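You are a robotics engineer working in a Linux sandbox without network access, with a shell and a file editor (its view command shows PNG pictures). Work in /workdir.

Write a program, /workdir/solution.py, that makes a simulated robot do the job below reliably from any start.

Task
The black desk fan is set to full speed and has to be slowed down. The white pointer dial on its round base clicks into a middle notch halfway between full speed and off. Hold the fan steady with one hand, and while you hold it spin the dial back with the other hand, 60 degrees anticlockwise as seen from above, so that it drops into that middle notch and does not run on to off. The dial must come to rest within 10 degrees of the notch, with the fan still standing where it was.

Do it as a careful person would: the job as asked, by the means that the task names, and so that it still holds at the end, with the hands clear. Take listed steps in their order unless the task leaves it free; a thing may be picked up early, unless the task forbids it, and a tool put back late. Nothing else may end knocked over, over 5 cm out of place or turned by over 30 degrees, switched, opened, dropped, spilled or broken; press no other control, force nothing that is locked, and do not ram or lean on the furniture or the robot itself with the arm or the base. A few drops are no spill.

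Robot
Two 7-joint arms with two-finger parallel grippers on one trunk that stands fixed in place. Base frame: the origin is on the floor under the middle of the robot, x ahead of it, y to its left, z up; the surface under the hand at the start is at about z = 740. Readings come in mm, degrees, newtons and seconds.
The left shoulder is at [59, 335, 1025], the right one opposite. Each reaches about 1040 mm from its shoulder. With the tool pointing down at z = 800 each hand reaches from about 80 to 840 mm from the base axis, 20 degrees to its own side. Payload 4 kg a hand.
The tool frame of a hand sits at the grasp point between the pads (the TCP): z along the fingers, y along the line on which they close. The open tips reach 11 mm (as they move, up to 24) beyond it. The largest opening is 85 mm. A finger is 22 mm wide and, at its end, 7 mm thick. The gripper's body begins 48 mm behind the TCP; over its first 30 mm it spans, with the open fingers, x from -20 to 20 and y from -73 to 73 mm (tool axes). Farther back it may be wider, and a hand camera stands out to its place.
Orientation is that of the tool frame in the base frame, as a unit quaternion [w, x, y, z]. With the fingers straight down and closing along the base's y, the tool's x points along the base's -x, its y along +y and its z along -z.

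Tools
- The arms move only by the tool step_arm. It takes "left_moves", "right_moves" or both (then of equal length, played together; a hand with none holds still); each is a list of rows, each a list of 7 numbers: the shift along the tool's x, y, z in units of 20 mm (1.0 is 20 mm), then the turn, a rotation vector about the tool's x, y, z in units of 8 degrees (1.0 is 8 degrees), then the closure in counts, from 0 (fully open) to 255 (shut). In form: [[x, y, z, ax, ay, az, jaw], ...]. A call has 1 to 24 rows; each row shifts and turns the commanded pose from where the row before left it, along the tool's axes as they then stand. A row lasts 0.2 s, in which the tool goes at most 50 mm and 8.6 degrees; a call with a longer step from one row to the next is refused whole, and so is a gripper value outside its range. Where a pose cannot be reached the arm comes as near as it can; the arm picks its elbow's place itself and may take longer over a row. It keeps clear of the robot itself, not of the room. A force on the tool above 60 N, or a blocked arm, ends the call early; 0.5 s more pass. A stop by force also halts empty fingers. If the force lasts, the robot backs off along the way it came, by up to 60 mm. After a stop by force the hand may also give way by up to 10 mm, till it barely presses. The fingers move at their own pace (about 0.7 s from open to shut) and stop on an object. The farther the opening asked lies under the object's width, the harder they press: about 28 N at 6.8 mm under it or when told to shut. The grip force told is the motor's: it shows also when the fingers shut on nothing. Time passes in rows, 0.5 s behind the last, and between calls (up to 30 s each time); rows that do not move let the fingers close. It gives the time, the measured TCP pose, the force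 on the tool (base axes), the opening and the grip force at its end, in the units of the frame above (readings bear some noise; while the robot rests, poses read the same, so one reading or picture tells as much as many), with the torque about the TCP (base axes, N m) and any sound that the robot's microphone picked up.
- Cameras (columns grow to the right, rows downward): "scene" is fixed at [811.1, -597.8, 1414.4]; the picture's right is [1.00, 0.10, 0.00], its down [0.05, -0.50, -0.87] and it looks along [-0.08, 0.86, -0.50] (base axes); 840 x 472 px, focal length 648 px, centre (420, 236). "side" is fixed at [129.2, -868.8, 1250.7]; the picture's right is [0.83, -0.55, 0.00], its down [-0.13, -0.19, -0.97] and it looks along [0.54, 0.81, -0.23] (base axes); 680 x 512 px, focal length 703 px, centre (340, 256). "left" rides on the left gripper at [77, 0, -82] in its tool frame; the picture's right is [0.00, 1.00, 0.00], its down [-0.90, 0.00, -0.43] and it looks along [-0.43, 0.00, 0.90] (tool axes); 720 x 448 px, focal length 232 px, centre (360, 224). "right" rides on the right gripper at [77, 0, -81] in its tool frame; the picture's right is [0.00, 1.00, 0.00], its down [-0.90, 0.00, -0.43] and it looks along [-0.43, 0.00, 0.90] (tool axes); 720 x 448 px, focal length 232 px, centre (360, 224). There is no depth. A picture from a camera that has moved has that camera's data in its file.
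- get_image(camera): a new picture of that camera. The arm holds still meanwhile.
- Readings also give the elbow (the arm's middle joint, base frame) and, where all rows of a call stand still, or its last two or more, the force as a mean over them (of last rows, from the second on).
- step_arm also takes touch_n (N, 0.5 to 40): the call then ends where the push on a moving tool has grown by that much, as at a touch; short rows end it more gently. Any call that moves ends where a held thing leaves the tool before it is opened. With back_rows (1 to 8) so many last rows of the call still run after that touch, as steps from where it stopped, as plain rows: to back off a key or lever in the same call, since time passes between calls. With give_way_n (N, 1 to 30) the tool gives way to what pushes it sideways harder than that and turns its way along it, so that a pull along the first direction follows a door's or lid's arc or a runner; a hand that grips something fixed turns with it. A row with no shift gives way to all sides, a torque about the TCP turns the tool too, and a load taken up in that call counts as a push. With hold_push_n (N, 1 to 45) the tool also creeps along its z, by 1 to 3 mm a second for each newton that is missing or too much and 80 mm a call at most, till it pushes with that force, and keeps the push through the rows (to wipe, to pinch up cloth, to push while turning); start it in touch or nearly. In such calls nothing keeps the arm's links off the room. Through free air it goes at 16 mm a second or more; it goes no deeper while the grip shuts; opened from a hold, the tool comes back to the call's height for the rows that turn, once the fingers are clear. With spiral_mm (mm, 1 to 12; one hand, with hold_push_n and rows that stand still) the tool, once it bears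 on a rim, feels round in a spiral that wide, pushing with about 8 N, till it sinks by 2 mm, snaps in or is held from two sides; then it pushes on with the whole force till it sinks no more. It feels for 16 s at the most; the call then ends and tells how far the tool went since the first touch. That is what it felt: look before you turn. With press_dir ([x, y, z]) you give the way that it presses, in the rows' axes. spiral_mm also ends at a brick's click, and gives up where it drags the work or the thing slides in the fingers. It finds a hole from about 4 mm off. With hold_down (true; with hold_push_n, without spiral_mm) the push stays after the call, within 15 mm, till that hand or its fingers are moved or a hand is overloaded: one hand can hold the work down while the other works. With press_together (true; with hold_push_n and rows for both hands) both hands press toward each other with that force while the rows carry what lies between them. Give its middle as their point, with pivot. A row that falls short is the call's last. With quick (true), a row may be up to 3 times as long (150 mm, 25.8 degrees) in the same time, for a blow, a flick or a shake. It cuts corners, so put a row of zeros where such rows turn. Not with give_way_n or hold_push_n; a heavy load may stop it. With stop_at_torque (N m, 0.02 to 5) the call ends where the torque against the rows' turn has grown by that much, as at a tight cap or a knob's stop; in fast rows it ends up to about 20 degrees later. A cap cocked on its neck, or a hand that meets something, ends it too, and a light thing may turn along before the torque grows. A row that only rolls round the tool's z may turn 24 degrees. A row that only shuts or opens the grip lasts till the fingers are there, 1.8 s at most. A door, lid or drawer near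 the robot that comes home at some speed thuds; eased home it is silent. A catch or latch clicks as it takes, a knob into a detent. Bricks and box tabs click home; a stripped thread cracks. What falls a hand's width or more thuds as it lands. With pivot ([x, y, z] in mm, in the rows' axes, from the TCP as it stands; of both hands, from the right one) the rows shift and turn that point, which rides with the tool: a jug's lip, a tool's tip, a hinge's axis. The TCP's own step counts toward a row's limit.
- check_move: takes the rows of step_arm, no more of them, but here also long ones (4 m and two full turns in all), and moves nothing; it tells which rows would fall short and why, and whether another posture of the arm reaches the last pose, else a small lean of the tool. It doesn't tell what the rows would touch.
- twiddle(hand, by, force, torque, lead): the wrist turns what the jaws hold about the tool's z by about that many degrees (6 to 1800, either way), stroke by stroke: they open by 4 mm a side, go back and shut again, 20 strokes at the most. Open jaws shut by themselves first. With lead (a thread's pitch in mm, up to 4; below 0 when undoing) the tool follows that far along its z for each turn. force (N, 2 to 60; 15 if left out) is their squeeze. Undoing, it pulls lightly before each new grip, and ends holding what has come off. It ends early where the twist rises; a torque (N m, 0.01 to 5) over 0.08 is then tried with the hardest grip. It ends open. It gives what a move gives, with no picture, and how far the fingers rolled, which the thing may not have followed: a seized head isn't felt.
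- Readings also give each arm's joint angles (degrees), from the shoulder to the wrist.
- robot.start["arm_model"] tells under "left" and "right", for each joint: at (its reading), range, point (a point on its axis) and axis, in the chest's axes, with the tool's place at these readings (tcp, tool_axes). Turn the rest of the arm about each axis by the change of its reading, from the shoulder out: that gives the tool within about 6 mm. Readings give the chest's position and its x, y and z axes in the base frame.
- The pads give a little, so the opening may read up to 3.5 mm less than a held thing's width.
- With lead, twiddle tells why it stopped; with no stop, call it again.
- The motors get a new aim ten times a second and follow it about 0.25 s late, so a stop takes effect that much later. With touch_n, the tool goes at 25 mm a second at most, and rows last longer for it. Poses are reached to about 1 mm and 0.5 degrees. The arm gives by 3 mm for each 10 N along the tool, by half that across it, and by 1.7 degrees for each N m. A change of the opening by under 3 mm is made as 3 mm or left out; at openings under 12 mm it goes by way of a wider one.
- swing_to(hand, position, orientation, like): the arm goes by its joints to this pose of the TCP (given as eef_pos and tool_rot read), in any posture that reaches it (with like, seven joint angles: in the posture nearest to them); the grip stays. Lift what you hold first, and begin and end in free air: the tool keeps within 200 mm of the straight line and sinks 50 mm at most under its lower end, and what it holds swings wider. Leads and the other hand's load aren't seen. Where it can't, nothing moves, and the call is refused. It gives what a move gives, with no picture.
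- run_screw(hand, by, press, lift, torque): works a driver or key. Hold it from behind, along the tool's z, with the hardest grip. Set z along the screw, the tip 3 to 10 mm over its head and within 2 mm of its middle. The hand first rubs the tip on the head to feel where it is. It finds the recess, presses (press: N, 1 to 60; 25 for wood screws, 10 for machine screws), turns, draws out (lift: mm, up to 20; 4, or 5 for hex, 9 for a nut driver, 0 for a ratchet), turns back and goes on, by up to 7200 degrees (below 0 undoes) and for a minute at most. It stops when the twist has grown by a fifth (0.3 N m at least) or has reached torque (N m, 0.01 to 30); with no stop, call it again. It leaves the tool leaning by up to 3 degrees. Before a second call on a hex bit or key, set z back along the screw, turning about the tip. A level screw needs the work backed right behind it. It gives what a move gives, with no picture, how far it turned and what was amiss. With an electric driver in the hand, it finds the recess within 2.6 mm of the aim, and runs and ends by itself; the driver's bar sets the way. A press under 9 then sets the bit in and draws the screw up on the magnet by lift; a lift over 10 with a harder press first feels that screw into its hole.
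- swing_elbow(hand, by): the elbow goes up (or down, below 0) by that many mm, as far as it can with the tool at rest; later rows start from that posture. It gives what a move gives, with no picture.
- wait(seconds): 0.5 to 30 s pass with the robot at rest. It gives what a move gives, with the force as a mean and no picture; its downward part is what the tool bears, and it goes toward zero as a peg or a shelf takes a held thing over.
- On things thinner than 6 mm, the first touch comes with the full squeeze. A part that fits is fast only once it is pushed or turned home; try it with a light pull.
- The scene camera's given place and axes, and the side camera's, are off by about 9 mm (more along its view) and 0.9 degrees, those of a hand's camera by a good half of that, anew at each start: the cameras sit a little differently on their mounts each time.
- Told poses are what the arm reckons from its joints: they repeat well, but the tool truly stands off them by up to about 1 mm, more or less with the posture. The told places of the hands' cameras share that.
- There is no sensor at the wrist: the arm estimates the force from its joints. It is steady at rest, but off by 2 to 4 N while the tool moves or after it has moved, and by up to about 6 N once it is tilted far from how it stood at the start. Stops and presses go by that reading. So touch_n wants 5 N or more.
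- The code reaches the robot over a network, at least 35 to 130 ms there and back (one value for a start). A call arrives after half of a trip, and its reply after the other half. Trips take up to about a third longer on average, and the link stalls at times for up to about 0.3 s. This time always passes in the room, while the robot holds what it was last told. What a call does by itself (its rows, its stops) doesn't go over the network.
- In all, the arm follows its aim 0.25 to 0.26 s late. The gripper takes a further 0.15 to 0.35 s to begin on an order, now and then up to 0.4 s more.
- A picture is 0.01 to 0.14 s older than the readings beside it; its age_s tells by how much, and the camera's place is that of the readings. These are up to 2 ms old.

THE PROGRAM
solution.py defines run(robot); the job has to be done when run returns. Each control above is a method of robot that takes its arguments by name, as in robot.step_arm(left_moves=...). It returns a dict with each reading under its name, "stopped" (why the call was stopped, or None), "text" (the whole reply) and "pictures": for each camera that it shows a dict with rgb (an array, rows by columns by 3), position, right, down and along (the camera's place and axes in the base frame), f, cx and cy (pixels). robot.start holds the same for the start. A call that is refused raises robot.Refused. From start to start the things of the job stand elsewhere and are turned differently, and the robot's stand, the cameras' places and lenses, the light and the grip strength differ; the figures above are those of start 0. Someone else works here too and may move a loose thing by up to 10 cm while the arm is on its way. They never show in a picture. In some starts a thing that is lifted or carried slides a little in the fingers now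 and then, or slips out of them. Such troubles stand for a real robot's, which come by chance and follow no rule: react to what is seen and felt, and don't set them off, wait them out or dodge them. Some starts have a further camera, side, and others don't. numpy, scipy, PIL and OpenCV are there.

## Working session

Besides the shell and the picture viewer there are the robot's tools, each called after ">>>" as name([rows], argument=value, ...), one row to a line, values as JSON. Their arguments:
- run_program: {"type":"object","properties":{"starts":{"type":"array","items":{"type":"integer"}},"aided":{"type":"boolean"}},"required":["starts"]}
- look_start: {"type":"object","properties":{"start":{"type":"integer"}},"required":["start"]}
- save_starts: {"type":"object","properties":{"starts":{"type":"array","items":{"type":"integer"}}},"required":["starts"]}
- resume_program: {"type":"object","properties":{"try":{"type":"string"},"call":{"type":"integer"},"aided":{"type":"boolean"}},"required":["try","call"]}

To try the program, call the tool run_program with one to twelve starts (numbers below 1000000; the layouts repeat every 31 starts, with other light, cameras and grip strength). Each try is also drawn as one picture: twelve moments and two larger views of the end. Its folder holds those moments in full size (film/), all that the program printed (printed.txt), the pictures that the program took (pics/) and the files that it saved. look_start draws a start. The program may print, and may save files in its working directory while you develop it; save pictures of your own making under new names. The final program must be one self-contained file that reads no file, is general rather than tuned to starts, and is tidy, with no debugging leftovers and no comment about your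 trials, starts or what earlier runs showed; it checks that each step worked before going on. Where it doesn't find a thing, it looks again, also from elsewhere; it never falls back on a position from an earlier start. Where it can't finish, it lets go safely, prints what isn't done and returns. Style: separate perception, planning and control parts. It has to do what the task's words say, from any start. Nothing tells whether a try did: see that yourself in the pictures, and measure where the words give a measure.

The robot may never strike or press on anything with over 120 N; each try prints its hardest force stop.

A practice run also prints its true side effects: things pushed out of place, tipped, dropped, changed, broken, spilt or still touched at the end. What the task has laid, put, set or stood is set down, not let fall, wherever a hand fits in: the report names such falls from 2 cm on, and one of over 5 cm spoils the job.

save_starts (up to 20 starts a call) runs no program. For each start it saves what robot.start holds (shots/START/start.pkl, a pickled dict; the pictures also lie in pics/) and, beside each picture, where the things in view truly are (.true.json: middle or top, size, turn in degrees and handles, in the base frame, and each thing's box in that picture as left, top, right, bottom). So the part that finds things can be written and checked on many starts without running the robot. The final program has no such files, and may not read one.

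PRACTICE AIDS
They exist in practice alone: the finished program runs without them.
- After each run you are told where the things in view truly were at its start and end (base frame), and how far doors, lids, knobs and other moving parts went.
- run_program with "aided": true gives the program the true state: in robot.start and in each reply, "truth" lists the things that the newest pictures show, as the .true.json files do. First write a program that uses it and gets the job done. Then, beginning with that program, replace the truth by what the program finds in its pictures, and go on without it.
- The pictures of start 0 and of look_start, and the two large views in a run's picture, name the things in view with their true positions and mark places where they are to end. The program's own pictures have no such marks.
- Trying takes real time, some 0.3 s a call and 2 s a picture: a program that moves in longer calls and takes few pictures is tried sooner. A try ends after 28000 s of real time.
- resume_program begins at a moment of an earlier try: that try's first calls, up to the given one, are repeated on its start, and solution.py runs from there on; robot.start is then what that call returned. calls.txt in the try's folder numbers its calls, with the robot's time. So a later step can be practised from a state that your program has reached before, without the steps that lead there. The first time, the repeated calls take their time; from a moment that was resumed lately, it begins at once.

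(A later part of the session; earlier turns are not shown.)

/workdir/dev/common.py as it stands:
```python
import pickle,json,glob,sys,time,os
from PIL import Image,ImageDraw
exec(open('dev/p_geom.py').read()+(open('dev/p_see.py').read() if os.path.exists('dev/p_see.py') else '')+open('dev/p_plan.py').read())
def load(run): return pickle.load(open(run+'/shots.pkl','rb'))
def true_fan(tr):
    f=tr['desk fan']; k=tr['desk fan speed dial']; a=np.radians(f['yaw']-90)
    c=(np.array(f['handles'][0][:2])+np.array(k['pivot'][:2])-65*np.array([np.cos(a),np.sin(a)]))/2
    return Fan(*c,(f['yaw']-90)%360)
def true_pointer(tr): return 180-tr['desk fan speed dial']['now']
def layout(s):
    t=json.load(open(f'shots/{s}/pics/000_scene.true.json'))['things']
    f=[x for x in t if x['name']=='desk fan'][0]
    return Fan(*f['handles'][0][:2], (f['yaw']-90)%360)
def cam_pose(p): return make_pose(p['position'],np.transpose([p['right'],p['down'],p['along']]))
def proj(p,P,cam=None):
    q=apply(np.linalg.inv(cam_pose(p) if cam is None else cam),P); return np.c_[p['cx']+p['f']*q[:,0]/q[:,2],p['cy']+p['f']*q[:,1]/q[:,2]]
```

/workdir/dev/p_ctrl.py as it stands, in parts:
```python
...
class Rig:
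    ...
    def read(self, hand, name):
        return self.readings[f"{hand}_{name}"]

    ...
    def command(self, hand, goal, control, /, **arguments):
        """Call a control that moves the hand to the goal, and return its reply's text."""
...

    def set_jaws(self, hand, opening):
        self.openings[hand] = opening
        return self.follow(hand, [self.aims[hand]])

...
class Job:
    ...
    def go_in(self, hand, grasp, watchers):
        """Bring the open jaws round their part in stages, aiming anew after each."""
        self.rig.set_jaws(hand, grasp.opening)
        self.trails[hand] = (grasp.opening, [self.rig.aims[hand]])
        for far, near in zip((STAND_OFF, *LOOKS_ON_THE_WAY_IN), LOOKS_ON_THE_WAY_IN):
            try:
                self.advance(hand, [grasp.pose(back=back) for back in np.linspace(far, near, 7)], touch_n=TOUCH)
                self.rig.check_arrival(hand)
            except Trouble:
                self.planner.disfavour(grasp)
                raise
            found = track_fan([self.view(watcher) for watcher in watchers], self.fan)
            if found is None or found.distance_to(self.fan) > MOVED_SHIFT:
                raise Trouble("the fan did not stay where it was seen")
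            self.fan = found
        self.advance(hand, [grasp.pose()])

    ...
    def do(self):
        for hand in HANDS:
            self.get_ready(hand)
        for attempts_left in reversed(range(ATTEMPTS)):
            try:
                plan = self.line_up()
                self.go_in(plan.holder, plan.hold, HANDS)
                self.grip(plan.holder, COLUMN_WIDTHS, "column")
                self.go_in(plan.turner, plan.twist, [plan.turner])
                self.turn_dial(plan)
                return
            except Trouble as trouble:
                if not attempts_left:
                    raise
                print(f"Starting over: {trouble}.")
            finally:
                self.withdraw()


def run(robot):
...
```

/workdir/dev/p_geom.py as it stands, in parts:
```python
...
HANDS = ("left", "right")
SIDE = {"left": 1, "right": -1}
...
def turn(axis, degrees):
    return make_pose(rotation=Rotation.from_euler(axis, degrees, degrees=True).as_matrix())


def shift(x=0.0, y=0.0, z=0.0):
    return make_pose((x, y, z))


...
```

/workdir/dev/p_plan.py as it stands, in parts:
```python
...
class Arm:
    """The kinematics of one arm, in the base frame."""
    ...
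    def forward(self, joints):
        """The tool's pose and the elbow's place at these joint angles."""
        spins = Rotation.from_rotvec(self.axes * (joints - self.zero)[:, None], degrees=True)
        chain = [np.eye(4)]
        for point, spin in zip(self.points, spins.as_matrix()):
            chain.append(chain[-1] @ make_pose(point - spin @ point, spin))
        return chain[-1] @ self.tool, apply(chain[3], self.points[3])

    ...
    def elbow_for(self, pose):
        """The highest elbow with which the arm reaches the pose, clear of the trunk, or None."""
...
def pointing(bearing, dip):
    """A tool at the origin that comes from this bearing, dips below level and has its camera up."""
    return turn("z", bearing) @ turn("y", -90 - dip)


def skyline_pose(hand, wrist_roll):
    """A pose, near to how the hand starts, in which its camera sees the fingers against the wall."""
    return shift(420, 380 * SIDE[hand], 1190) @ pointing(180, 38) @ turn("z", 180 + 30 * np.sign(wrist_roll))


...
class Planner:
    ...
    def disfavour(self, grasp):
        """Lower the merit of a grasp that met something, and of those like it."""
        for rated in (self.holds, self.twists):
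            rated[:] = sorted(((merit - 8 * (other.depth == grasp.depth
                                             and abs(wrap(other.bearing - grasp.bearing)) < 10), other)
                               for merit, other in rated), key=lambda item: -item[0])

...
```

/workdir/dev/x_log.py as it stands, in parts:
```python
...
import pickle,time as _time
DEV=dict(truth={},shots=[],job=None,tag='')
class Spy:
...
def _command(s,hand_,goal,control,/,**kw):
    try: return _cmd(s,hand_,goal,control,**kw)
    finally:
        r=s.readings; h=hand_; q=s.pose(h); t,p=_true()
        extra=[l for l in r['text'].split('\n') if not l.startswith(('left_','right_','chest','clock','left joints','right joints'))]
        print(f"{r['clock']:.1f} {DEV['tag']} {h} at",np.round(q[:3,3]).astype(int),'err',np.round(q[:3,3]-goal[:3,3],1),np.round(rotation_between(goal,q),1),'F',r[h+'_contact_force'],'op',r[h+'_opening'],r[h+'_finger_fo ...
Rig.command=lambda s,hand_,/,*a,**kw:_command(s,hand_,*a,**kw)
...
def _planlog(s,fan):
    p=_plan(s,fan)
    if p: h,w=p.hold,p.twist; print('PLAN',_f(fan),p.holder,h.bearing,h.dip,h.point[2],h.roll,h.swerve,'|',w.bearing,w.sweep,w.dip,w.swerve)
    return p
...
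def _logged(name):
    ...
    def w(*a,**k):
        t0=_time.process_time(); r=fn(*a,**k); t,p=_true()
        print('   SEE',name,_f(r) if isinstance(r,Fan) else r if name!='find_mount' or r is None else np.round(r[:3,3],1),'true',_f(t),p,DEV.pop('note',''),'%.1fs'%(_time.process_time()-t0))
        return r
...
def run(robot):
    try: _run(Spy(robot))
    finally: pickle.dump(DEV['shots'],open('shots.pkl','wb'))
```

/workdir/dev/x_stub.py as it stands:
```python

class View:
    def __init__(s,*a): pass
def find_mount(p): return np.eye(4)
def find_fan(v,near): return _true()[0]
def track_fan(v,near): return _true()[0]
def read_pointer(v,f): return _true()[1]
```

>>> run_program(starts=[8,29,20,11], aided=true)

```text
start 8: the program ran to its end; ended at 116 s after 51 calls; force stops 0; side effects: none; picture: runs/007_start8/film.png
truly, at the start (base frame, mm): desk fan middle [780.0, 90.0, 939.0], turned 164.0 degrees; desk fan speed dial middle [799.0, 157.0, 787.0], turned to 120.0 degrees (shut 0.0, open 120.0); desk fan vanes middle [791.0, 130.0, 1005.0], turned to 47860.7 degrees (shut 0.0, open 180.0); rust-spotted fan vane middle [539.0, -330.0, 742.0], turned -89.0 degrees; dusty fan vane middle [403.0, -330.0, 742.0], turned -92.0 degrees; plain brown fan vane middle [660.0, -330.0, 742.0], turned -90.0 degrees; desk fan cord middle [799.0, -7.0, 818.0]; desk fan plug middle [937.0, -130.0, 930.0], turned -90.0 degrees
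truly, at the end (base frame, mm): desk fan middle [780.0, 90.0, 939.0], turned 164.0 degrees; desk fan speed dial middle [800.0, 157.0, 787.0], turned to 60.0 degrees (shut 0.0, open 120.0); desk fan cord middle [799.0, -7.0, 818.0]; desk fan vanes middle [792.0, 130.0, 1005.0], turned to 471653.2 degrees (shut 0.0, open 180.0); rust-spotted fan vane middle [539.0, -330.0, 742.0], turned -89.0 degrees; plain brown fan vane middle [660.0, -330.0, 742.0], turned -90.0 degrees; desk fan plug middle [937.0, -130.0, 930.0], turned -90.0 degrees; dusty fan vane middle [403.0, -330.0, 742.0], turned -92.0 degrees
truly, parts that move: desk fan speed dial turns from 0 (shut) to 120 (open) degrees: 120 at the start, 60 to 120 on the way, 60 at the end; desk fan vanes turns from 0 (shut) to 180 (open) degrees: 47860.7 at the start, 47860.7 to 471653 on the way, 471653 at the end
  43 127 -67 -57]  (781.0 94.8 74.0) 60.0
80.5 turn_dial left at [795 171 795] err [-0.4  1.  -0.1] [ 0.2 -0.  -0.1] F [0.1, -3.2, 1.5] op 54.4 0.0 q [-21  89 -30  43 127 -67 -57]  (781.0 94.8 74.0) 60.0
82.4 grip left at [795 171 794] err [-0.3  0.7 -0.7] [-0.1  0.1  0. ] F [-2.9, -3.2, 1.9] op 31.1 31.1 q [-20  89 -30  42 127 -67 -57]  (781.0 94.3 74.0) 60.7
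85.3 turn_dial left at [789 167 794] err [-0.2  0.  -0.8] [-0.3 -0.1  0.5] F [-1.5, -4.2, 1.0] op 31.1 31.2 q [-36  92 -58  85  74 -20  13]  (782.0 94.3 74.0) 91.1
86.6 turn_dial left at [789 167 794] err [-0.1  0.  -0.7] [ 0.1 -0.  -0.2] F [-0.6, -1.4, 0.7] op 54.4 0.1 q [-36  91 -58  85  73 -21  14]  (782.0 94.3 74.0) 91.6
   SEE read_pointer 91.6 true (782.0 94.3 74.0) 91.6  0.0s
89.7 turn_dial left at [795 171 795] err [-0.3  0.4 -0.6] [-0.2 -0.1  0. ] F [-0.3, -2.5, 0.6] op 54.4 0.0 q [-21  89 -32  42 129 -67 -58]  (782.0 94.3 74.0) 91.6
91.1 grip left at [795 171 795] err [ 0.1  0.8 -0.2] [ 0.  -0.1  0. ] F [-0.3, -3.9, 1.0] op 30.7 30.8 q [-21  89 -32  42 128 -67 -58]  (781.5 94.3 74.0) 91.4
93.9 turn_dial left at [789 167 795] err [-0.2  0.3 -0.3] [-0.1 -0.2  0.5] F [-0.4, -2.8, 2.0] op 30.7 30.7 q [-38  95 -64  84  86 -14   7] ['heard: click'] (782.0 94.3 74.0) 119.6
95.3 turn_dial left at [789 168 795] err [-0.2  0.5 -0.5] [0.1 0.1 0.1] F [1.9, -1.9, 3.0] op 54.4 0.1 q [-38  96 -65  84  84 -14   9]  (782.0 94.3 74.0) 119.9
   SEE read_pointer 119.9 true (782.0 94.3 74.0) 119.9  0.0s
96.3 withdraw left at [789 168 795] err [-0.2  0.5 -0.5] [0.1 0.1 0.1] F [1.8, -1.9, 3.1] op 54.4 0.0 q [-38  96 -65  84  84 -14   9]  (782.0 94.3 74.0) 119.9
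102.0 withdraw left at [790 170 795] err [-0.4  2.  -0.5] [0.1 0.2 0. ] F [0.2, -2.2, 0.8] op 54.8 0.0 q [-38  95 -63  80 112 -16 -19]  (782.0 94.3 74.0) 120.0
107.5 withdraw left at [741 290 807] err [-0.5  1.  -0.1] [-0.1 -0.1  0.2] F [0.4, -1.7, 0.2] op 54.4 0.1 q [-39  84 -38  63 133 -59 -50]  (782.0 94.3 74.0) 120.0
109.7 withdraw left at [688 342 840] err [-1.1  1.5  0.2] [0.2 0.  0.2] F [-0.4, -1.8, 1.4] op 54.8 0.1 q [-52  78 -41  82 128 -50 -42]  (782.0 94.3 74.0) 120.0
111.1 withdraw right at [772  88 840] err [ 0.9 -0.3  0.3] [-0.2 -0.   0. ] F [1.3, 3.0, 4.7] op 59.9 0.1 q [ 11  82 -35  84  12 -67  30]  (782.0 94.3 74.0) 120.0
116.1 withdraw right at [598 -12 885] err [ 0.1 -0.6  0.3] [ 0.2 -0.  -0. ] F [2.1, 4.1, 3.6] op 59.9 0.0 q [  4  76 -35 126  14 -99  37]  (782.0 94.3 74.0) 120.0
The dial is in the middle notch, and the hands are clear.

start 29: the program ran to its end; ended at 102 s after 44 calls; force stops 0; side effects: none; picture: runs/007_start29/film.png
truly, at the start (base frame, mm): desk fan middle [586.0, 72.0, 939.0], turned -28.0 degrees; desk fan speed dial middle [553.0, 10.0, 787.0], turned to 120.0 degrees (shut 0.0, open 120.0); desk fan vanes middle [567.0, 35.0, 1005.0], turned to 48535.2 degrees (shut 0.0, open 180.0); rust-spotted fan vane middle [539.0, -380.0, 742.0], turned -89.0 degrees; dusty fan vane middle [403.0, -380.0, 742.0], turned -92.0 degrees; desk fan cord middle [814.0, -75.0, 798.0]; plain brown fan vane middle [660.0, -380.0, 742.0], turned -90.0 degrees; desk fan plug middle [937.0, -180.0, 930.0], turned -90.0 degrees
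truly, at the end (base frame, mm): desk fan middle [585.0, 74.0, 939.0], turned -27.0 degrees; desk fan speed dial middle [554.0, 11.0, 787.0], turned to 60.0 degrees (shut 0.0, open 120.0); rust-spotted fan vane middle [539.0, -380.0, 742.0], turned -89.0 degrees; dusty fan vane middle [403.0, -380.0, 742.0], turned -92.0 degrees; plain brown fan vane middle [660.0, -380.0, 742.0], turned -90.0 degrees; desk fan vanes middle [566.0, 37.0, 1005.0], turned to 442669.1 degrees (shut 0.0, open 180.0); desk fan cord middle [813.0, -72.0, 799.0]; desk fan plug middle [937.0, -180.0, 930.0], turned -90.0 degrees
truly, parts that move: desk fan speed dial turns from 0 (shut) to 120 (open) degrees: 120 at the start, 60 to 120 on the way, 60 at the end; desk fan vanes turns from 0 (shut) to 180 (open) degrees: 48535.2 at the start, 48535.2 to 442669 on the way, 442669 at the end
ight at [ 485 -116  809] err [-0.2 -0.2 -0.3] [ 0.2 -0.   0.1] F [-3.8, 4.8, -1.0] op 54.4 0.0 q [-40  76 -39 131  60 -40  38]  (583.8 67.7 242.0) 60.0
   SEE track_fan (583.8 67.7 242.0) true (583.8 67.7 242.0) 60.0  0.0s
72.4 go_in_dial right at [505 -39 797] err [-0.6 -0.3 -0.4] [ 0.2 -0.2  0.1] F [-3.5, 5.1, -1.5] op 54.4 0.1 q [-16  83 -41 136  24 -74  56]  (583.8 67.7 242.0) 60.0
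   SEE track_fan (583.8 67.7 242.0) true (583.8 67.7 242.0) 60.0  0.0s
75.5 go_in_dial right at [544   0 797] err [ 0.  -0.5 -0.5] [ 0.2 -0.1  0. ] F [-3.1, 5.5, -1.4] op 54.4 0.0 q [-12  82 -45 128  19 -67  53]  (583.8 68.2 242.0) 60.0
   SEE track_fan (583.8 68.2 242.0) true (583.8 68.2 242.0) 60.0  0.0s
76.3 go_in_dial right at [544   0 797] err [-0.1 -1.  -0.4] [ 0.2 -0.2  0. ] F [-3.3, 5.3, -1.3] op 54.4 0.0 q [-12  82 -45 128  19 -67  53]  (583.3 69.0 243.0) 60.0
77.1 turn_dial right at [544   0 797] err [-0.2 -1.  -0.5] [ 0.2 -0.2  0. ] F [-3.3, 5.3, -1.4] op 54.4 0.0 q [-12  82 -45 128  19 -67  53]  (583.3 69.0 243.0) 60.0
78.6 grip right at [544   0 797] err [-0.1 -1.1 -0.5] [ 0.2 -0.2 -0.1] F [-4.2, 3.6, -0.6] op 31.1 39.8 q [-12  82 -45 128  19 -67  53]  (583.3 69.0 243.0) 60.0
83.5 turn_dial right at [557  -3 797] err [ 0.3 -0.9 -0.5] [ 0.   0.2 -0.2] F [-3.0, 1.7, 2.4] op 31.1 39.7 q [ -24  113 -103   71   48   65   77] ['heard: click'] (582.8 69.0 243.0) 120.0
84.9 turn_dial right at [558  -3 796] err [ 0.7 -0.8 -0.7] [0.1 0.  0.1] F [-4.8, 0.8, 2.1] op 54.0 0.0 q [ -24  113 -103   71   48   65   77]  (582.8 69.0 243.0) 120.0
   SEE read_pointer 120.0 true (582.8 69.0 243.0) 120.0  0.0s
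85.7 withdraw right at [558  -3 797] err [ 0.8 -0.8 -0.6] [0.1 0.  0.1] F [-4.8, 0.7, 2.0] op 54.0 0.0 q [ -24  113 -103   71   48   65   77]  (582.8 69.0 243.0) 120.0
91.1 withdraw right at [544   0 796] err [-0.4 -0.6 -0.7] [ 0.1 -0.1  0.1] F [-3.9, 6.5, -1.1] op 54.0 0.0 q [-12  82 -45 128  19 -67  54]  (583.3 69.0 243.0) 120.0
96.0 withdraw right at [ 501 -198  842] err [-0.5 -0.8 -0.6] [-0.1 -0.1 -0. ] F [-3.5, 4.2, 0.5] op 54.0 0.1 q [-47  66 -36 113 120 -44 -21]  (583.3 69.0 243.0) 120.0
97.2 withdraw left at [586  80 825] err [-0.   0.1 -0.3] [ 0. -0. -0.] F [0.5, -4.9, -0.3] op 59.6 0.1 q [-22  86 -37  65 138 -77 -46]  (583.3 69.0 243.0) 120.0
102.1 withdraw left at [628 275 871] err [-0.3  0.2 -0. ] [-0.1 -0.1 -0.1] F [-0.1, -4.7, 0.6] op 59.6 0.0 q [ -30   88  -33   39  142 -105  -58]  (583.3 69.0 243.0) 120.0
The dial is in the middle notch, and the hands are clear.

start 20: the program ran to its end; ended at 109 s after 45 calls; force stops 0; side effects: none; picture: runs/007_start20/film.png
truly, at the start (base frame, mm): desk fan middle [779.0, 136.0, 939.0], turned -68.0 degrees; desk fan speed dial middle [713.0, 110.0, 787.0], turned to 120.0 degrees (shut 0.0, open 120.0); desk fan vanes middle [740.0, 120.0, 1005.0], turned to 48703.8 degrees (shut 0.0, open 180.0); dusty fan vane middle [403.0, -330.0, 742.0], turned -92.0 degrees; rust-spotted fan vane middle [539.0, -330.0, 742.0], turned -89.0 degrees; plain brown fan vane middle [660.0, -330.0, 742.0], turned -90.0 degrees
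truly, at the end (base frame, mm): desk fan middle [778.0, 136.0, 939.0], turned -69.0 degrees; desk fan speed dial middle [713.0, 111.0, 787.0], turned to 59.9 degrees (shut 0.0, open 120.0); desk fan vanes middle [739.0, 121.0, 1005.0], turned to 471094.5 degrees (shut 0.0, open 180.0); rust-spotted fan vane middle [539.0, -330.0, 742.0], turned -89.0 degrees; desk fan cord middle [903.0, -46.0, 778.0]; dusty fan vane middle [403.0, -330.0, 742.0], turned -92.0 degrees
truly, parts that move: desk fan speed dial turns from 0 (shut) to 120 (open) degrees: 120 at the start, 59.3 to 120 on the way, 59.9 at the end; desk fan vanes turns from 0 (shut) to 180 (open) degrees: 48703.8 at the start, 48703.8 to 471094 on the way, 471094 at the end
 go_in_dial right at [570  94 809] err [-0.6 -0.8 -0.1] [ 0.2 -0.1 -0.1] F [0.4, -1.5, 2.4] op 54.4 0.1 q [ 73  65  17 104 -62 -52   4]  (773.6 134.2 202.0) 60.0
   SEE track_fan (773.6 134.2 202.0) true (773.6 134.2 202.0) 60.0  0.0s
79.3 go_in_dial right at [645 102 797] err [-0.8 -0.4 -0.3] [ 0.1 -0.2 -0.1] F [0.1, -0.2, 2.0] op 54.4 0.0 q [ 66  68  19  93 -59 -46   7]  (773.6 134.2 202.0) 60.0
   SEE track_fan (773.6 134.2 202.0) true (773.6 134.2 202.0) 60.0  0.0s
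82.4 go_in_dial right at [700 107 796] err [-0.3 -1.  -0.9] [ 0.1 -0.1 -0.1] F [0.1, -0.2, 2.2] op 54.4 0.0 q [ 61  71  21  85 -59 -41  11]  (773.6 134.2 202.0) 60.0
   SEE track_fan (773.6 134.2 202.0) true (773.6 134.2 202.0) 60.0  0.0s
83.3 go_in_dial right at [699 108 796] err [-0.7 -0.8 -0.7] [ 0.2 -0.1 -0.1] F [0.0, -0.1, 2.1] op 54.4 0.1 q [ 61  71  21  85 -59 -41  11]  (773.6 134.2 202.0) 60.0
84.1 turn_dial right at [699 108 796] err [-0.7 -0.8 -0.8] [ 0.2 -0.1 -0.1] F [-0.1, -0.4, 2.0] op 54.4 0.1 q [ 61  71  21  85 -59 -41  11]  (773.6 134.2 202.0) 60.0
85.5 grip right at [699 107 796] err [-0.7 -1.2 -0.8] [ 0.2 -0.1 -0.1] F [0.3, -0.4, 1.9] op 31.6 27.2 q [ 61  71  21  85 -59 -41  11]  (773.6 134.2 202.0) 60.3
90.3 turn_dial right at [707  97 796] err [-0.8 -1.  -1.3] [-0.3 -0.4  0. ] F [0.1, -2.4, 0.7] op 31.6 26.8 q [ 25  71  15  81  55 -64 -34] ['heard: click'] (773.8 134.1 201.0) 120.7
91.5 turn_dial right at [707  97 797] err [-0.8 -1.   0.1] [0.1 0.1 0.1] F [-0.3, -2.2, 0.6] op 54.0 0.0 q [ 25  71  15  80  55 -64 -34]  (773.3 134.1 201.0) 120.4
   SEE read_pointer 120.4 true (773.3 134.1 201.0) 120.4  0.0s
92.4 withdraw right at [707  97 797] err [-0.9 -1.1 -0.4] [0.1 0.  0.2] F [-0.7, -2.0, 0.7] op 54.0 0.0 q [ 25  71  15  80  55 -64 -34]  (773.3 134.1 201.0) 120.4
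97.8 withdraw right at [699 108 796] err [-1.2 -0.5 -0.7] [-0.1 -0.1  0.1] F [-0.1, -0.1, 2.3] op 54.0 0.1 q [ 61  71  20  85 -59 -42  11]  (773.3 134.1 201.0) 120.3
102.6 withdraw right at [500  87 843] err [-1.  -0.5  0.6] [ 0.  -0.1  0.2] F [0.6, 0.0, 2.8] op 54.0 0.1 q [ 80  59  16 112 -69 -55   4]  (773.3 134.1 201.0) 120.2
103.7 withdraw left at [772 146 829] err [-0.3 -0.2 -0.7] [-0.3 -0.  -0. ] F [0.8, -6.2, -3.7] op 59.6 0.1 q [-18  96 -34  30 125 -82 -59]  (773.3 134.1 201.0) 120.2
108.7 withdraw left at [691 330 875] err [-0.2  1.   0.2] [-0.2 -0.  -0. ] F [0.8, -8.5, -3.6] op 59.6 0.1 q [-46  81 -34  70 123 -72 -42]  (773.3 134.1 201.0) 120.1
The dial is in the middle notch, and the hands are clear.

start 11: the program ran to its end; ended at 103 s after 44 calls; force stops 0; side effects: none; picture: runs/007_start11/film.png
truly, at the start (base frame, mm): desk fan middle [701.0, 53.0, 939.0], turned -8.0 degrees; desk fan speed dial middle [691.0, -17.0, 787.0], turned to 120.0 degrees (shut 0.0, open 120.0); desk fan vanes middle [695.0, 11.0, 1005.0], turned to 45963.8 degrees (shut 0.0, open 180.0); dusty fan vane middle [453.0, -380.0, 742.0], turned -92.0 degrees; rust-spotted fan vane middle [589.0, -380.0, 742.0], turned -89.0 degrees; plain brown fan vane middle [710.0, -380.0, 742.0], turned -90.0 degrees
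truly, at the end (base frame, mm): desk fan middle [701.0, 53.0, 939.0], turned -8.0 degrees; desk fan speed dial middle [691.0, -17.0, 787.0], turned to 60.0 degrees (shut 0.0, open 120.0); rust-spotted fan vane middle [589.0, -380.0, 742.0], turned -89.0 degrees; dusty fan vane middle [453.0, -380.0, 742.0], turned -92.0 degrees; plain brown fan vane middle [710.0, -380.0, 742.0], turned -90.0 degrees; desk fan vanes middle [695.0, 12.0, 1005.0], turned to 440958.3 degrees (shut 0.0, open 180.0); desk fan cord middle [911.0, -63.0, 790.0]; desk fan plug middle [987.0, -180.0, 930.0], turned -90.0 degrees
truly, parts that move: desk fan speed dial turns from 0 (shut) to 120 (open) degrees: 120 at the start, 59.9 to 120 on the way, 60 at the end; desk fan vanes turns from 0 (shut) to 180 (open) degrees: 45963.8 at the start, 45963.8 to 440958 on the way, 440958 at the end
16]  (700.5 47.7 262.0) 60.0
67.7 go_in_dial right at [ 590 -119  809] err [-0.7 -0.  -0.1] [ 0.  -0.1  0.1] F [-1.2, 1.0, -0.7] op 54.4 0.3 q [-24  71 -32 125  41 -57  31]  (700.5 47.7 262.0) 60.0
   SEE track_fan (700.5 47.7 262.0) true (700.5 47.7 262.0) 60.0  0.0s
71.8 go_in_dial right at [637 -58 798] err [-0.6  0.3  0.6] [0.  0.1 0.2] F [-1.8, 1.4, 0.9] op 54.4 0.1 q [-11  73 -34 119  21 -63  35]  (700.5 47.7 262.0) 60.0
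   SEE track_fan (700.5 47.7 262.0) true (700.5 47.7 262.0) 60.0  0.0s
75.0 go_in_dial right at [681 -25 797] err [-0.2  0.3 -0.1] [0.  0.1 0.2] F [-0.8, 2.0, 1.9] op 54.4 0.1 q [ -7  73 -35 109  19 -56  33]  (700.5 47.7 262.0) 60.0
   SEE track_fan (700.5 47.7 262.0) true (700.5 47.7 262.0) 60.0  0.0s
76.0 go_in_dial right at [681 -25 798] err [ 0.  -0.1  0.4] [0.  0.1 0.2] F [-0.9, 2.3, 2.1] op 54.4 0.1 q [ -7  73 -35 109  19 -56  33]  (700.5 47.7 262.0) 60.0
76.8 turn_dial right at [681 -25 798] err [ 0.  -0.1  0.3] [0.  0.1 0.2] F [-1.0, 2.3, 2.0] op 54.4 0.0 q [ -7  73 -35 109  19 -56  33]  (700.5 47.7 262.0) 60.0
78.3 grip right at [681 -25 798] err [-0.1 -0.4  0.6] [-0.1  0.1  0.2] F [-0.9, 2.1, 1.3] op 31.6 23.1 q [ -7  73 -35 109  19 -56  33]  (700.0 47.7 262.0) 60.2
83.2 turn_dial right at [693 -30 797] err [-0.1 -0.5  0.1] [0.  0.2 0.4] F [-1.2, 2.4, -1.0] op 31.6 23.0 q [ -7  86 -25  41 133 -77 -60] ['heard: click'] (700.0 47.7 262.0) 120.1
84.6 turn_dial right at [693 -30 797] err [-0.1 -0.5  0.2] [0.  0.2 0.4] F [-0.9, 2.5, -1.0] op 54.1 0.1 q [ -7  86 -25  41 133 -77 -60]  (700.0 47.7 262.0) 120.1
   SEE read_pointer 120.1 true (700.0 47.7 262.0) 120.1  0.0s
85.6 withdraw right at [693 -30 797] err [-0.2 -0.5  0.1] [0.  0.2 0.4] F [-0.8, 2.6, -0.9] op 54.1 0.1 q [ -7  86 -25  41 133 -77 -60]  (700.0 47.7 262.0) 120.0
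91.2 withdraw right at [680 -25 798] err [-0.6 -0.5  0.8] [0.2 0.  0.2] F [0.4, 2.8, 0.2] op 54.1 0.1 q [ -9  74 -38 109  18 -54  36]  (700.0 47.7 262.0) 120.0
96.1 withdraw right at [ 562 -188  842] err [-0.7 -1.5 -0.1] [-0.3 -0.1  0.3] F [-1.3, 2.6, -0.9] op 54.1 0.1 q [-44  67 -38 125  66 -40  20]  (700.0 47.7 262.0) 120.0
97.5 withdraw left at [701  60 826] err [ 0.8 -0.2 -0.1] [ 0.1  0.3 -0.1] F [5.9, -0.6, -3.0] op 59.8 0.1 q [-16  90 -35  49 128 -74 -51]  (700.0 47.7 262.0) 120.0
102.6 withdraw left at [700 260 871] err [-0.1  0.6  0.2] [ 0.2  0.2 -0.1] F [4.7, -0.6, -2.5] op 59.8 0.1 q [-29  89 -31  37 133 -95 -60]  (700.0 47.7 262.0) 120.0
The dial is in the middle notch, and the hands are clear.
```

View /workdir/runs/007_start29/film.png

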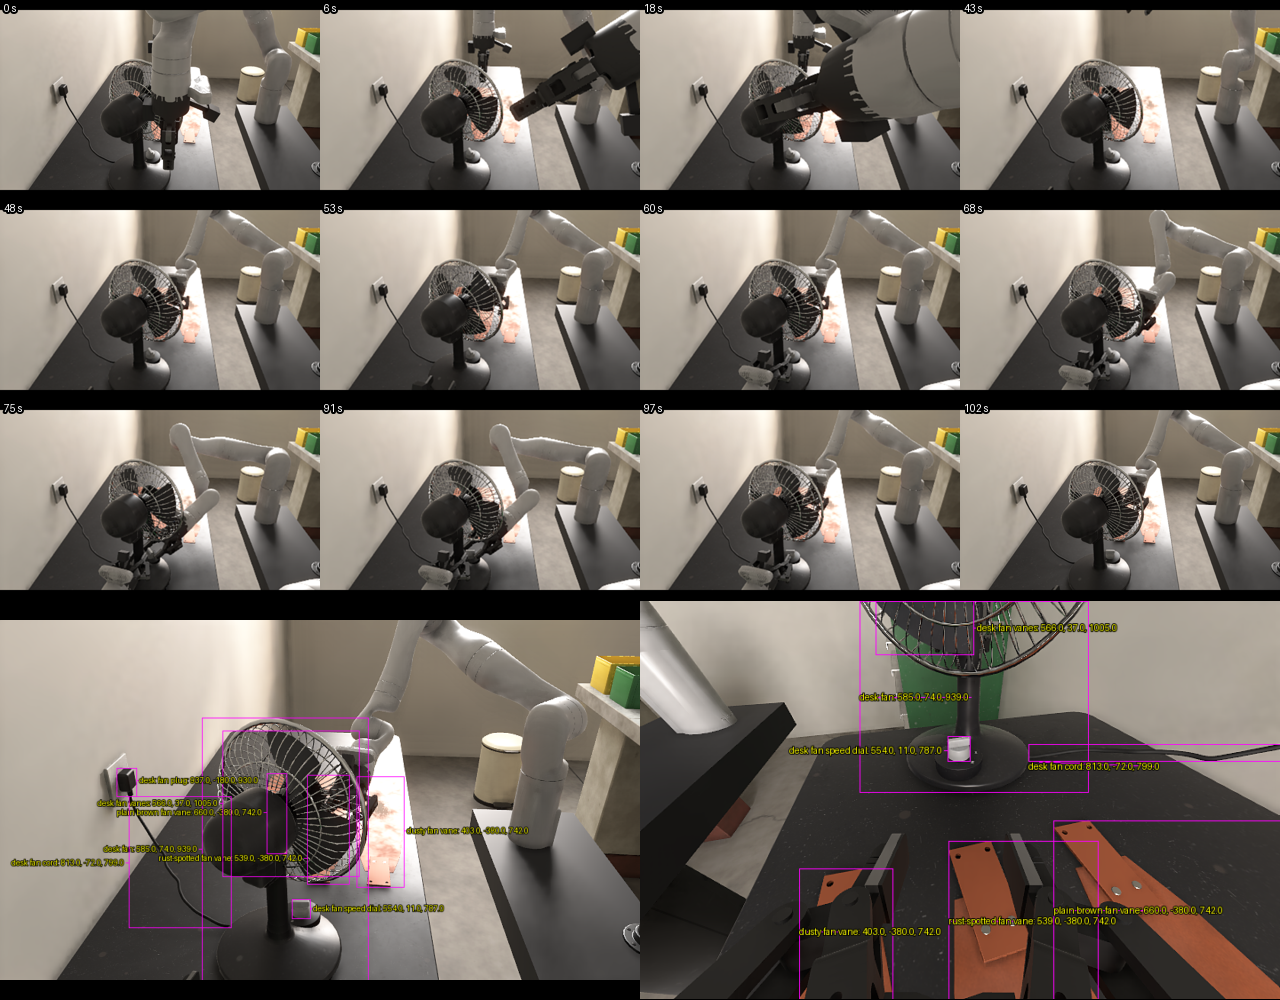

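```bash
cd /workdir && cat > dev/elb.py <<'E'
exec(open('dev/common.py').read())
import re
P={h:Arm(h,pickle.load(open('shots/0/start.pkl','rb'))) for h in HANDS}
for run in sys.argv[1:]:
    print(run)
    for l in open(run+'/printed.txt'):
        m=re.match(r'([\d.]+) (\w+) (\w+) at .* q \[([^\]]*)\]',l)
        if m:
            q=np.array(m[4].split(),float); A=P[m[3]]; p,e=A.forward(q); e2=A.elbow_for(p)
            print(' ',m[1],m[2],m[3],q.astype(int),e.round(),e2 is not None and e2.round())
E
python dev/elb.py runs/007_start29 runs/007_start8; head -12 runs/007_start20/printed.txt;  head -8 runs/007_start11/printed.txt
```

```text
runs/007_start29
  5.8 get_ready left [ -94   49 -149  119   68   75  151] [  21.  643. 1303.] [-132.  316. 1399.]
  18.4 get_ready left [-70  11 -29  92 127 -83 -80] [  81.  405. 1438.] [  73.  414. 1438.]
  20.9 get_ready right [ -8 -27   8 120 -16  37 175] [-129. -309. 1400.] [-131. -314. 1400.]
  34.4 get_ready right [-65  12 -26  91 127 -88 -77] [  90. -409. 1437.] [  83. -419. 1437.]
  42.5 travel left [ -31   88  -35   39  143 -104  -58] [ 417.  552. 1043.] [ 424.  543. 1054.]
  48.0 travel right [-46  65 -33 113 118 -46 -19] [ 319. -608. 1206.] [ 369. -518. 1244.]
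  49.3 go_in_col left [ -31   88  -34   39  143 -104  -58] [ 417.  552. 1043.] [ 424.  544. 1053.]
  53.2 go_in_col left [-28  88 -35  50 142 -94 -52] [ 428.  533. 1043.] [ 455.  471. 1074.]
  57.1 go_in_col left [-25  87 -36  60 140 -83 -48] [ 438.  513. 1051.] [ 464.  434. 1088.]
  60.2 go_in_col left [-22  86 -38  65 138 -76 -46] [ 446.  493. 1058.] [ 468.  401. 1102.]
  61.1 go_in_col left [-22  86 -38  65 138 -76 -46] [ 446.  493. 1058.] [ 468.  401. 1102.]
  62.5 grip left [-22  86 -38  65 138 -77 -46] [ 446.  493. 1058.] [ 468.  401. 1102.]
  63.9 go_in_dial right [-45  65 -33 113 118 -46 -19] [ 324. -603. 1206.] [ 372. -512. 1244.]
  68.2 go_in_dial right [-40  76 -39 131  60 -40  38] [ 367. -597. 1130.] [ 424. -445. 1203.]
  72.4 go_in_dial right [-16  83 -41 136  24 -74  56] [ 459. -452. 1080.] [ 446. -262. 1173.]
  75.5 go_in_dial right [-12  82 -45 128  19 -67  53] [ 465. -424. 1088.] [ 431. -231. 1192.]
  76.3 go_in_dial right [-12  82 -45 128  19 -67  53] [ 465. -424. 1088.] [ 431. -231. 1192.]
  77.1 turn_dial right [-12  82 -45 128  19 -67  53] [ 465. -424. 1088.] [ 431. -231. 1192.]
  78.6 grip right [-12  82 -45 128  19 -67  53] [ 465. -424. 1088.] [ 431. -231. 1192.]
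  83.5 turn_dial right [ -24  113 -103   71   48   65   77] [ 411. -501.  866.] [ 462. -339. 1148.]
  84.9 turn_dial right [ -24  113 -103   71   48   65   77] [ 411. -501.  866.] [ 462. -339. 1148.]
  85.7 withdraw right [ -24  113 -103   71   48   65   77] [ 411. -501.  866.] [ 462. -339. 1148.]
  91.1 withdraw right [-12  82 -45 128  19 -67  54] [ 465. -424. 1088.] [ 431. -231. 1192.]
  96.0 withdraw right [-47  66 -36 113 120 -44 -21] [ 316. -615. 1199.] [ 370. -513. 1246.]
  97.2 withdraw left [-22  86 -37  65 138 -77 -46] [ 446.  493. 1058.] [ 468.  404. 1100.]
  102.1 withdraw left [ -30   88  -33   39  142 -105  -58] [ 421.  546. 1043.] [ 427.  539. 1052.]
runs/007_start8
  4.6 get_ready left [-108   44 -148  120   60   61  159] [ -46.  600. 1330.] [-136.  316. 1397.]
  18.7 get_ready left [-71  11 -30  92 127 -83 -80] [  79.  405. 1438.] [  73.  413. 1438.]
  21.3 get_ready right [ -6 -27   8 120 -14  37 173] [-130. -316. 1400.] [-131. -321. 1400.]
  34.9 get_ready right [-66  12 -26  91 128 -88 -78] [  89. -410. 1437.] [  81. -419. 1437.]
  42.2 travel right [-11  61 -31 135  23 -82  30] [ 418. -406. 1232.] [ 404. -309. 1265.]
  43.8 travel right [  4  76 -34 126  14 -99  36] [ 467. -308. 1130.] [ 415. -179. 1186.]
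  49.6 travel left [-49  75 -35  81 122 -55 -39] [ 321.  640. 1137.] [ 378.  564. 1178.]
  51.3 go_in_col right [  4  76 -34 126  14 -99  36] [ 467. -308. 1130.] [ 415. -179. 1186.]
  55.2 go_in_col right [  6  79 -34 111  14 -88  34] [ 471. -293. 1109.] [ 421. -171. 1162.]
  59.4 go_in_col right [  9  81 -34  96  13 -76  31] [ 471. -272. 1094.] [ 425. -162. 1142.]
  62.7 go_in_col right [ 11  82 -35  84  12 -67  30] [ 470. -257. 1087.] [ 426. -158. 1132.]
  63.8 go_in_col right [ 11  82 -35  84  12 -67  30] [ 470. -257. 1087.] [ 426. -158. 1132.]
  65.8 grip right [ 11  82 -35  84  12 -67  30] [ 470. -257. 1087.] [ 426. -158. 1132.]
  67.3 go_in_dial left [-48  75 -35  81 122 -55 -39] [ 326.  636. 1137.] [ 382.  558. 1178.]
  71.4 go_in_dial left [-37  82 -32  63 126 -62 -46] [ 389.  585. 1087.] [ 425.  522. 1117.]
  75.5 go_in_dial left [-26  89 -30  44 129 -70 -56] [ 435.  520. 1035.] [ 455.  474. 1056.]
  78.7 go_in_dial left [-21  89 -30  43 127 -67 -57] [ 450.  486. 1035.] [ 466.  440. 1055.]
  79.7 go_in_dial left [-21  89 -30  43 127 -67 -57] [ 450.  486. 1035.] [ 466.  440. 1055.]
  80.5 turn_dial left [-21  89 -30  43 127 -67 -57] [ 450.  486. 1035.] [ 466.  440. 1055.]
  82.4 grip left [-20  89 -30  42 127 -67 -57] [ 453.  480. 1035.] [ 467.  434. 1055.]
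  85.3 turn_dial left [-36  92 -58  85  74 -20  13] [ 395.  584. 1016.] [ 455.  412. 1145.]
  86.6 turn_dial left [-36  91 -58  85  73 -21  14] [ 395.  584. 1023.] [ 453.  413. 1151.]
  89.7 turn_dial left [-21  89 -32  42 129 -67 -58] [ 450.  487. 1036.] [ 466.  438. 1058.]
  91.1 grip left [-21  89 -32  42 128 -67 -58] [ 450.  487. 1036.] [ 466.  438. 1058.]
  93.9 turn_dial left [-38  95 -64  84  86 -14   7] [385. 595. 994.] [ 454.  415. 1148.]
  95.3 turn_dial left [-38  96 -65  84  84 -14   9] [385. 595. 987.] [ 455.  413. 1146.]
  96.3 withdraw left [-38  96 -65  84  84 -14   9] [385. 595. 987.] [ 455.  413. 1146.]
  102.0 withdraw left [-38  95 -63  80 112 -16 -19] [385. 595. 994.] [ 455.  426. 1137.]
  107.5 withdraw left [-39  84 -38  63 133 -59 -50] [ 381.  598. 1073.] [ 426.  521. 1116.]
  109.7 withdraw left [-52  78 -41  82 128 -50 -42] [ 307.  658. 1116.] [ 379.  564. 1174.]
  111.1 withdraw right [ 11  82 -35  84  12 -67  30] [ 470. -257. 1087.] [ 426. -158. 1132.]
  116.1 withdraw right [  4  76 -35 126  14 -99  37] [ 467. -308. 1130.] [ 412. -176. 1190.]
6.1 get_ready left at [ 419  380 1190] err [-1.1 -0.2  0.3] [ 0.1 -0.2 -0.1] F [-2.1, -5.0, -1.5] op 85.2 0.1 q [  83   38  159  121  -64   84 -130]  (773.6 134.2 202.0) 60.0
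   SEE find_mount [0. 0. 0.] true (773.6 134.2 202.0) 60.0  0.0s
21.9 get_ready left at [ 490  400 1210] err [0.1 0.2 0.5] [-0.1  0.2 -0.2] F [1.3, -5.1, -1.1] op 85.2 0.0 q [-67  10 -25  93 126 -84 -80]  (773.6 134.2 202.0) 60.0
24.4 get_ready right at [ 420 -380 1190] err [-0.2 -0.2  0.3] [-0.   0.   0.1] F [0.8, 0.2, 2.5] op 85.2 0.1 q [  1 -28  12 121  -6  36 165]  (773.6 134.2 202.0) 60.0
   SEE find_mount [0. 0. 0.] true (773.6 134.2 202.0) 60.0  0.0s
37.5 get_ready right at [ 480 -380 1210] err [ 0.5 -0.2  0.4] [-0.1 -0.1 -0.2] F [0.0, -0.6, 1.8] op 85.2 0.0 q [-65  12 -26  91 128 -88 -77]  (773.6 134.2 202.0) 60.0
   SEE find_fan (773.6 134.2 202.0) true (773.6 134.2 202.0) 60.0  0.0s
PLAN (773.6 134.2 202.0) left -104.0 0 90 -0.0 15 | -16.0 60 18 0
44.7 travel left at [691 329 876] err [-0.2 -0.2  0.6] [-0.2 -0.  -0. ] F [1.1, -7.8, -3.0] op 85.2 0.1 q [-46  81 -35  70 124 -72 -42]  (773.6 134.2 202.0) 60.0
   SEE find_fan (773.6 134.2 202.0) true (773.6 134.2 202.0) 60.0  0.0s
51.5 travel right at [ 571   44 1002] err [-0.  -0.6  0.3] [ 0.1  0.  -0.1] F [1.0, 0.3, 2.9] op 85.2 0.1 q [ 60  30  18 121 -30 -37   9]  (773.6 134.2 202.0) 60.0
54.1 travel right at [500  88 842] err [-0.9  0.3  0.3] [ 0.2 -0.1 -0.1] F [1.0, -1.4, 3.2] op 85.2 0.0 q [ 80  59  15 112 -68 -56   4]  (773.6 134.2 202.0) 60.0
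5.2 get_ready left at [ 421  379 1191] err [ 0.6 -0.9  0.6] [-0.1  0.2  0.1] F [4.1, 1.5, -1.8] op 85.3 0.1 q [ 97 -54  24 121  70  91 144]  (700.0 47.7 262.0) 60.0
   SEE find_mount [0. 0. 0.] true (700.0 47.7 262.0) 60.0  0.0s
18.5 get_ready left at [ 490  399 1210] err [ 0.  -0.6  0.2] [ 0.2 -0.2 -0. ] F [6.0, -0.5, -1.6] op 85.3 0.1 q [-65  10 -22  93 126 -84 -79]  (700.0 47.7 262.0) 60.0
21.2 get_ready right at [ 420 -380 1190] err [ 0.   0.  -0.3] [-0.1  0.4 -0.1] F [-0.2, 2.6, -1.2] op 85.3 0.1 q [ -5 -27   9 120 -14  37 172]  (700.0 47.7 262.0) 60.0
   SEE find_mount [0. 0. 0.] true (700.0 47.7 262.0) 60.0  0.0s
34.7 get_ready right at [ 480 -380 1210] err [0.1 0.3 0.3] [-0.  -0.2 -0. ] F [-0.4, 2.9, -1.8] op 85.3 0.0 q [-65  12 -26  91 128 -88 -78]  (700.0 47.7 262.0) 60.0
   SEE find_fan (700.0 47.7 262.0) true (700.0 47.7 262.0) 60.0  0.0s
PLAN (700.0 47.7 262.0) left -172.0 3 85 -0.0 0 | -44.0 60 18 15
```

```bash
cd /workdir && python - <<'E'
s=open('dev/p_ctrl.py').read()
s=s.replace('''    def set_jaws(self, hand, opening):''','''    def raise_elbow(self, hand, to):
        rise = to[2] - self.read(hand, "elbow")[2]
        if rise > 25:
            self.command(hand, self.aims[hand], self.robot.swing_elbow, hand=hand, by=float(rise))

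    def set_jaws(self, hand, opening):''')
s=s.replace('''                self.planner.disfavour(grasp)
                raise
''','''                self.planner.disfavour(grasp)
                raise
            elbow = self.planner.arms[hand].elbow_for(self.rig.aims[hand])
            if near and elbow is not None:
                self.rig.raise_elbow(hand, elbow)
''')
open('dev/p_ctrl.py','w').write(s)
s=open('dev/p_plan.py').read()
s=s.replace('shift(420, 380 * SIDE[hand], 1190) @ pointing(180, 38) @ turn("z", 180 + 30 *','shift(450, 380 * SIDE[hand], 1190) @ pointing(180, 38) @ turn("z", 180 + 36 *')
open('dev/p_plan.py','w').write(s)
s=open('dev/x_log.py').read()
s=s.replace("DEV=dict(truth={},shots=[],job=None,tag='')","DEV=dict(truth={},shots=[],job=None,tag='',low=9999)\n_LOG=[]\ndef _log(*a): _LOG.append(' '.join(map(str,a)))")
s=s.replace('        print(f"{r[','        DEV["low"]=min(DEV["low"],r[h+"_elbow"][2])\n        _log(f"{r[').replace("if p: h,w=p.hold,p.twist; print(","if p: h,w=p.hold,p.twist; _log(").replace("        print('   SEE'","        _log('   SEE'")
s=s.replace("extra or '',","'el',round(r[h+'_elbow'][2]),extra or '',")
s=s.replace("    finally: pickle.dump(DEV['shots'],open('shots.pkl','wb'))","    finally:\n        pickle.dump(DEV['shots'],open('shots.pkl','wb')); open('log.txt','w').write('\\n'.join(_LOG)+'\\n'); print('lowest elbow',DEV['low'],'plans',sum(l.startswith('PLAN') for l in _LOG),'clicks',sum('click' in l for l in _LOG))")
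open('dev/x_log.py','w').write(s)
E
cat dev/p_geom.py dev/x_stub.py dev/p_plan.py dev/p_ctrl.py dev/x_log.py > solution.py; python -c "import solution"
```

```text
(no output)
```

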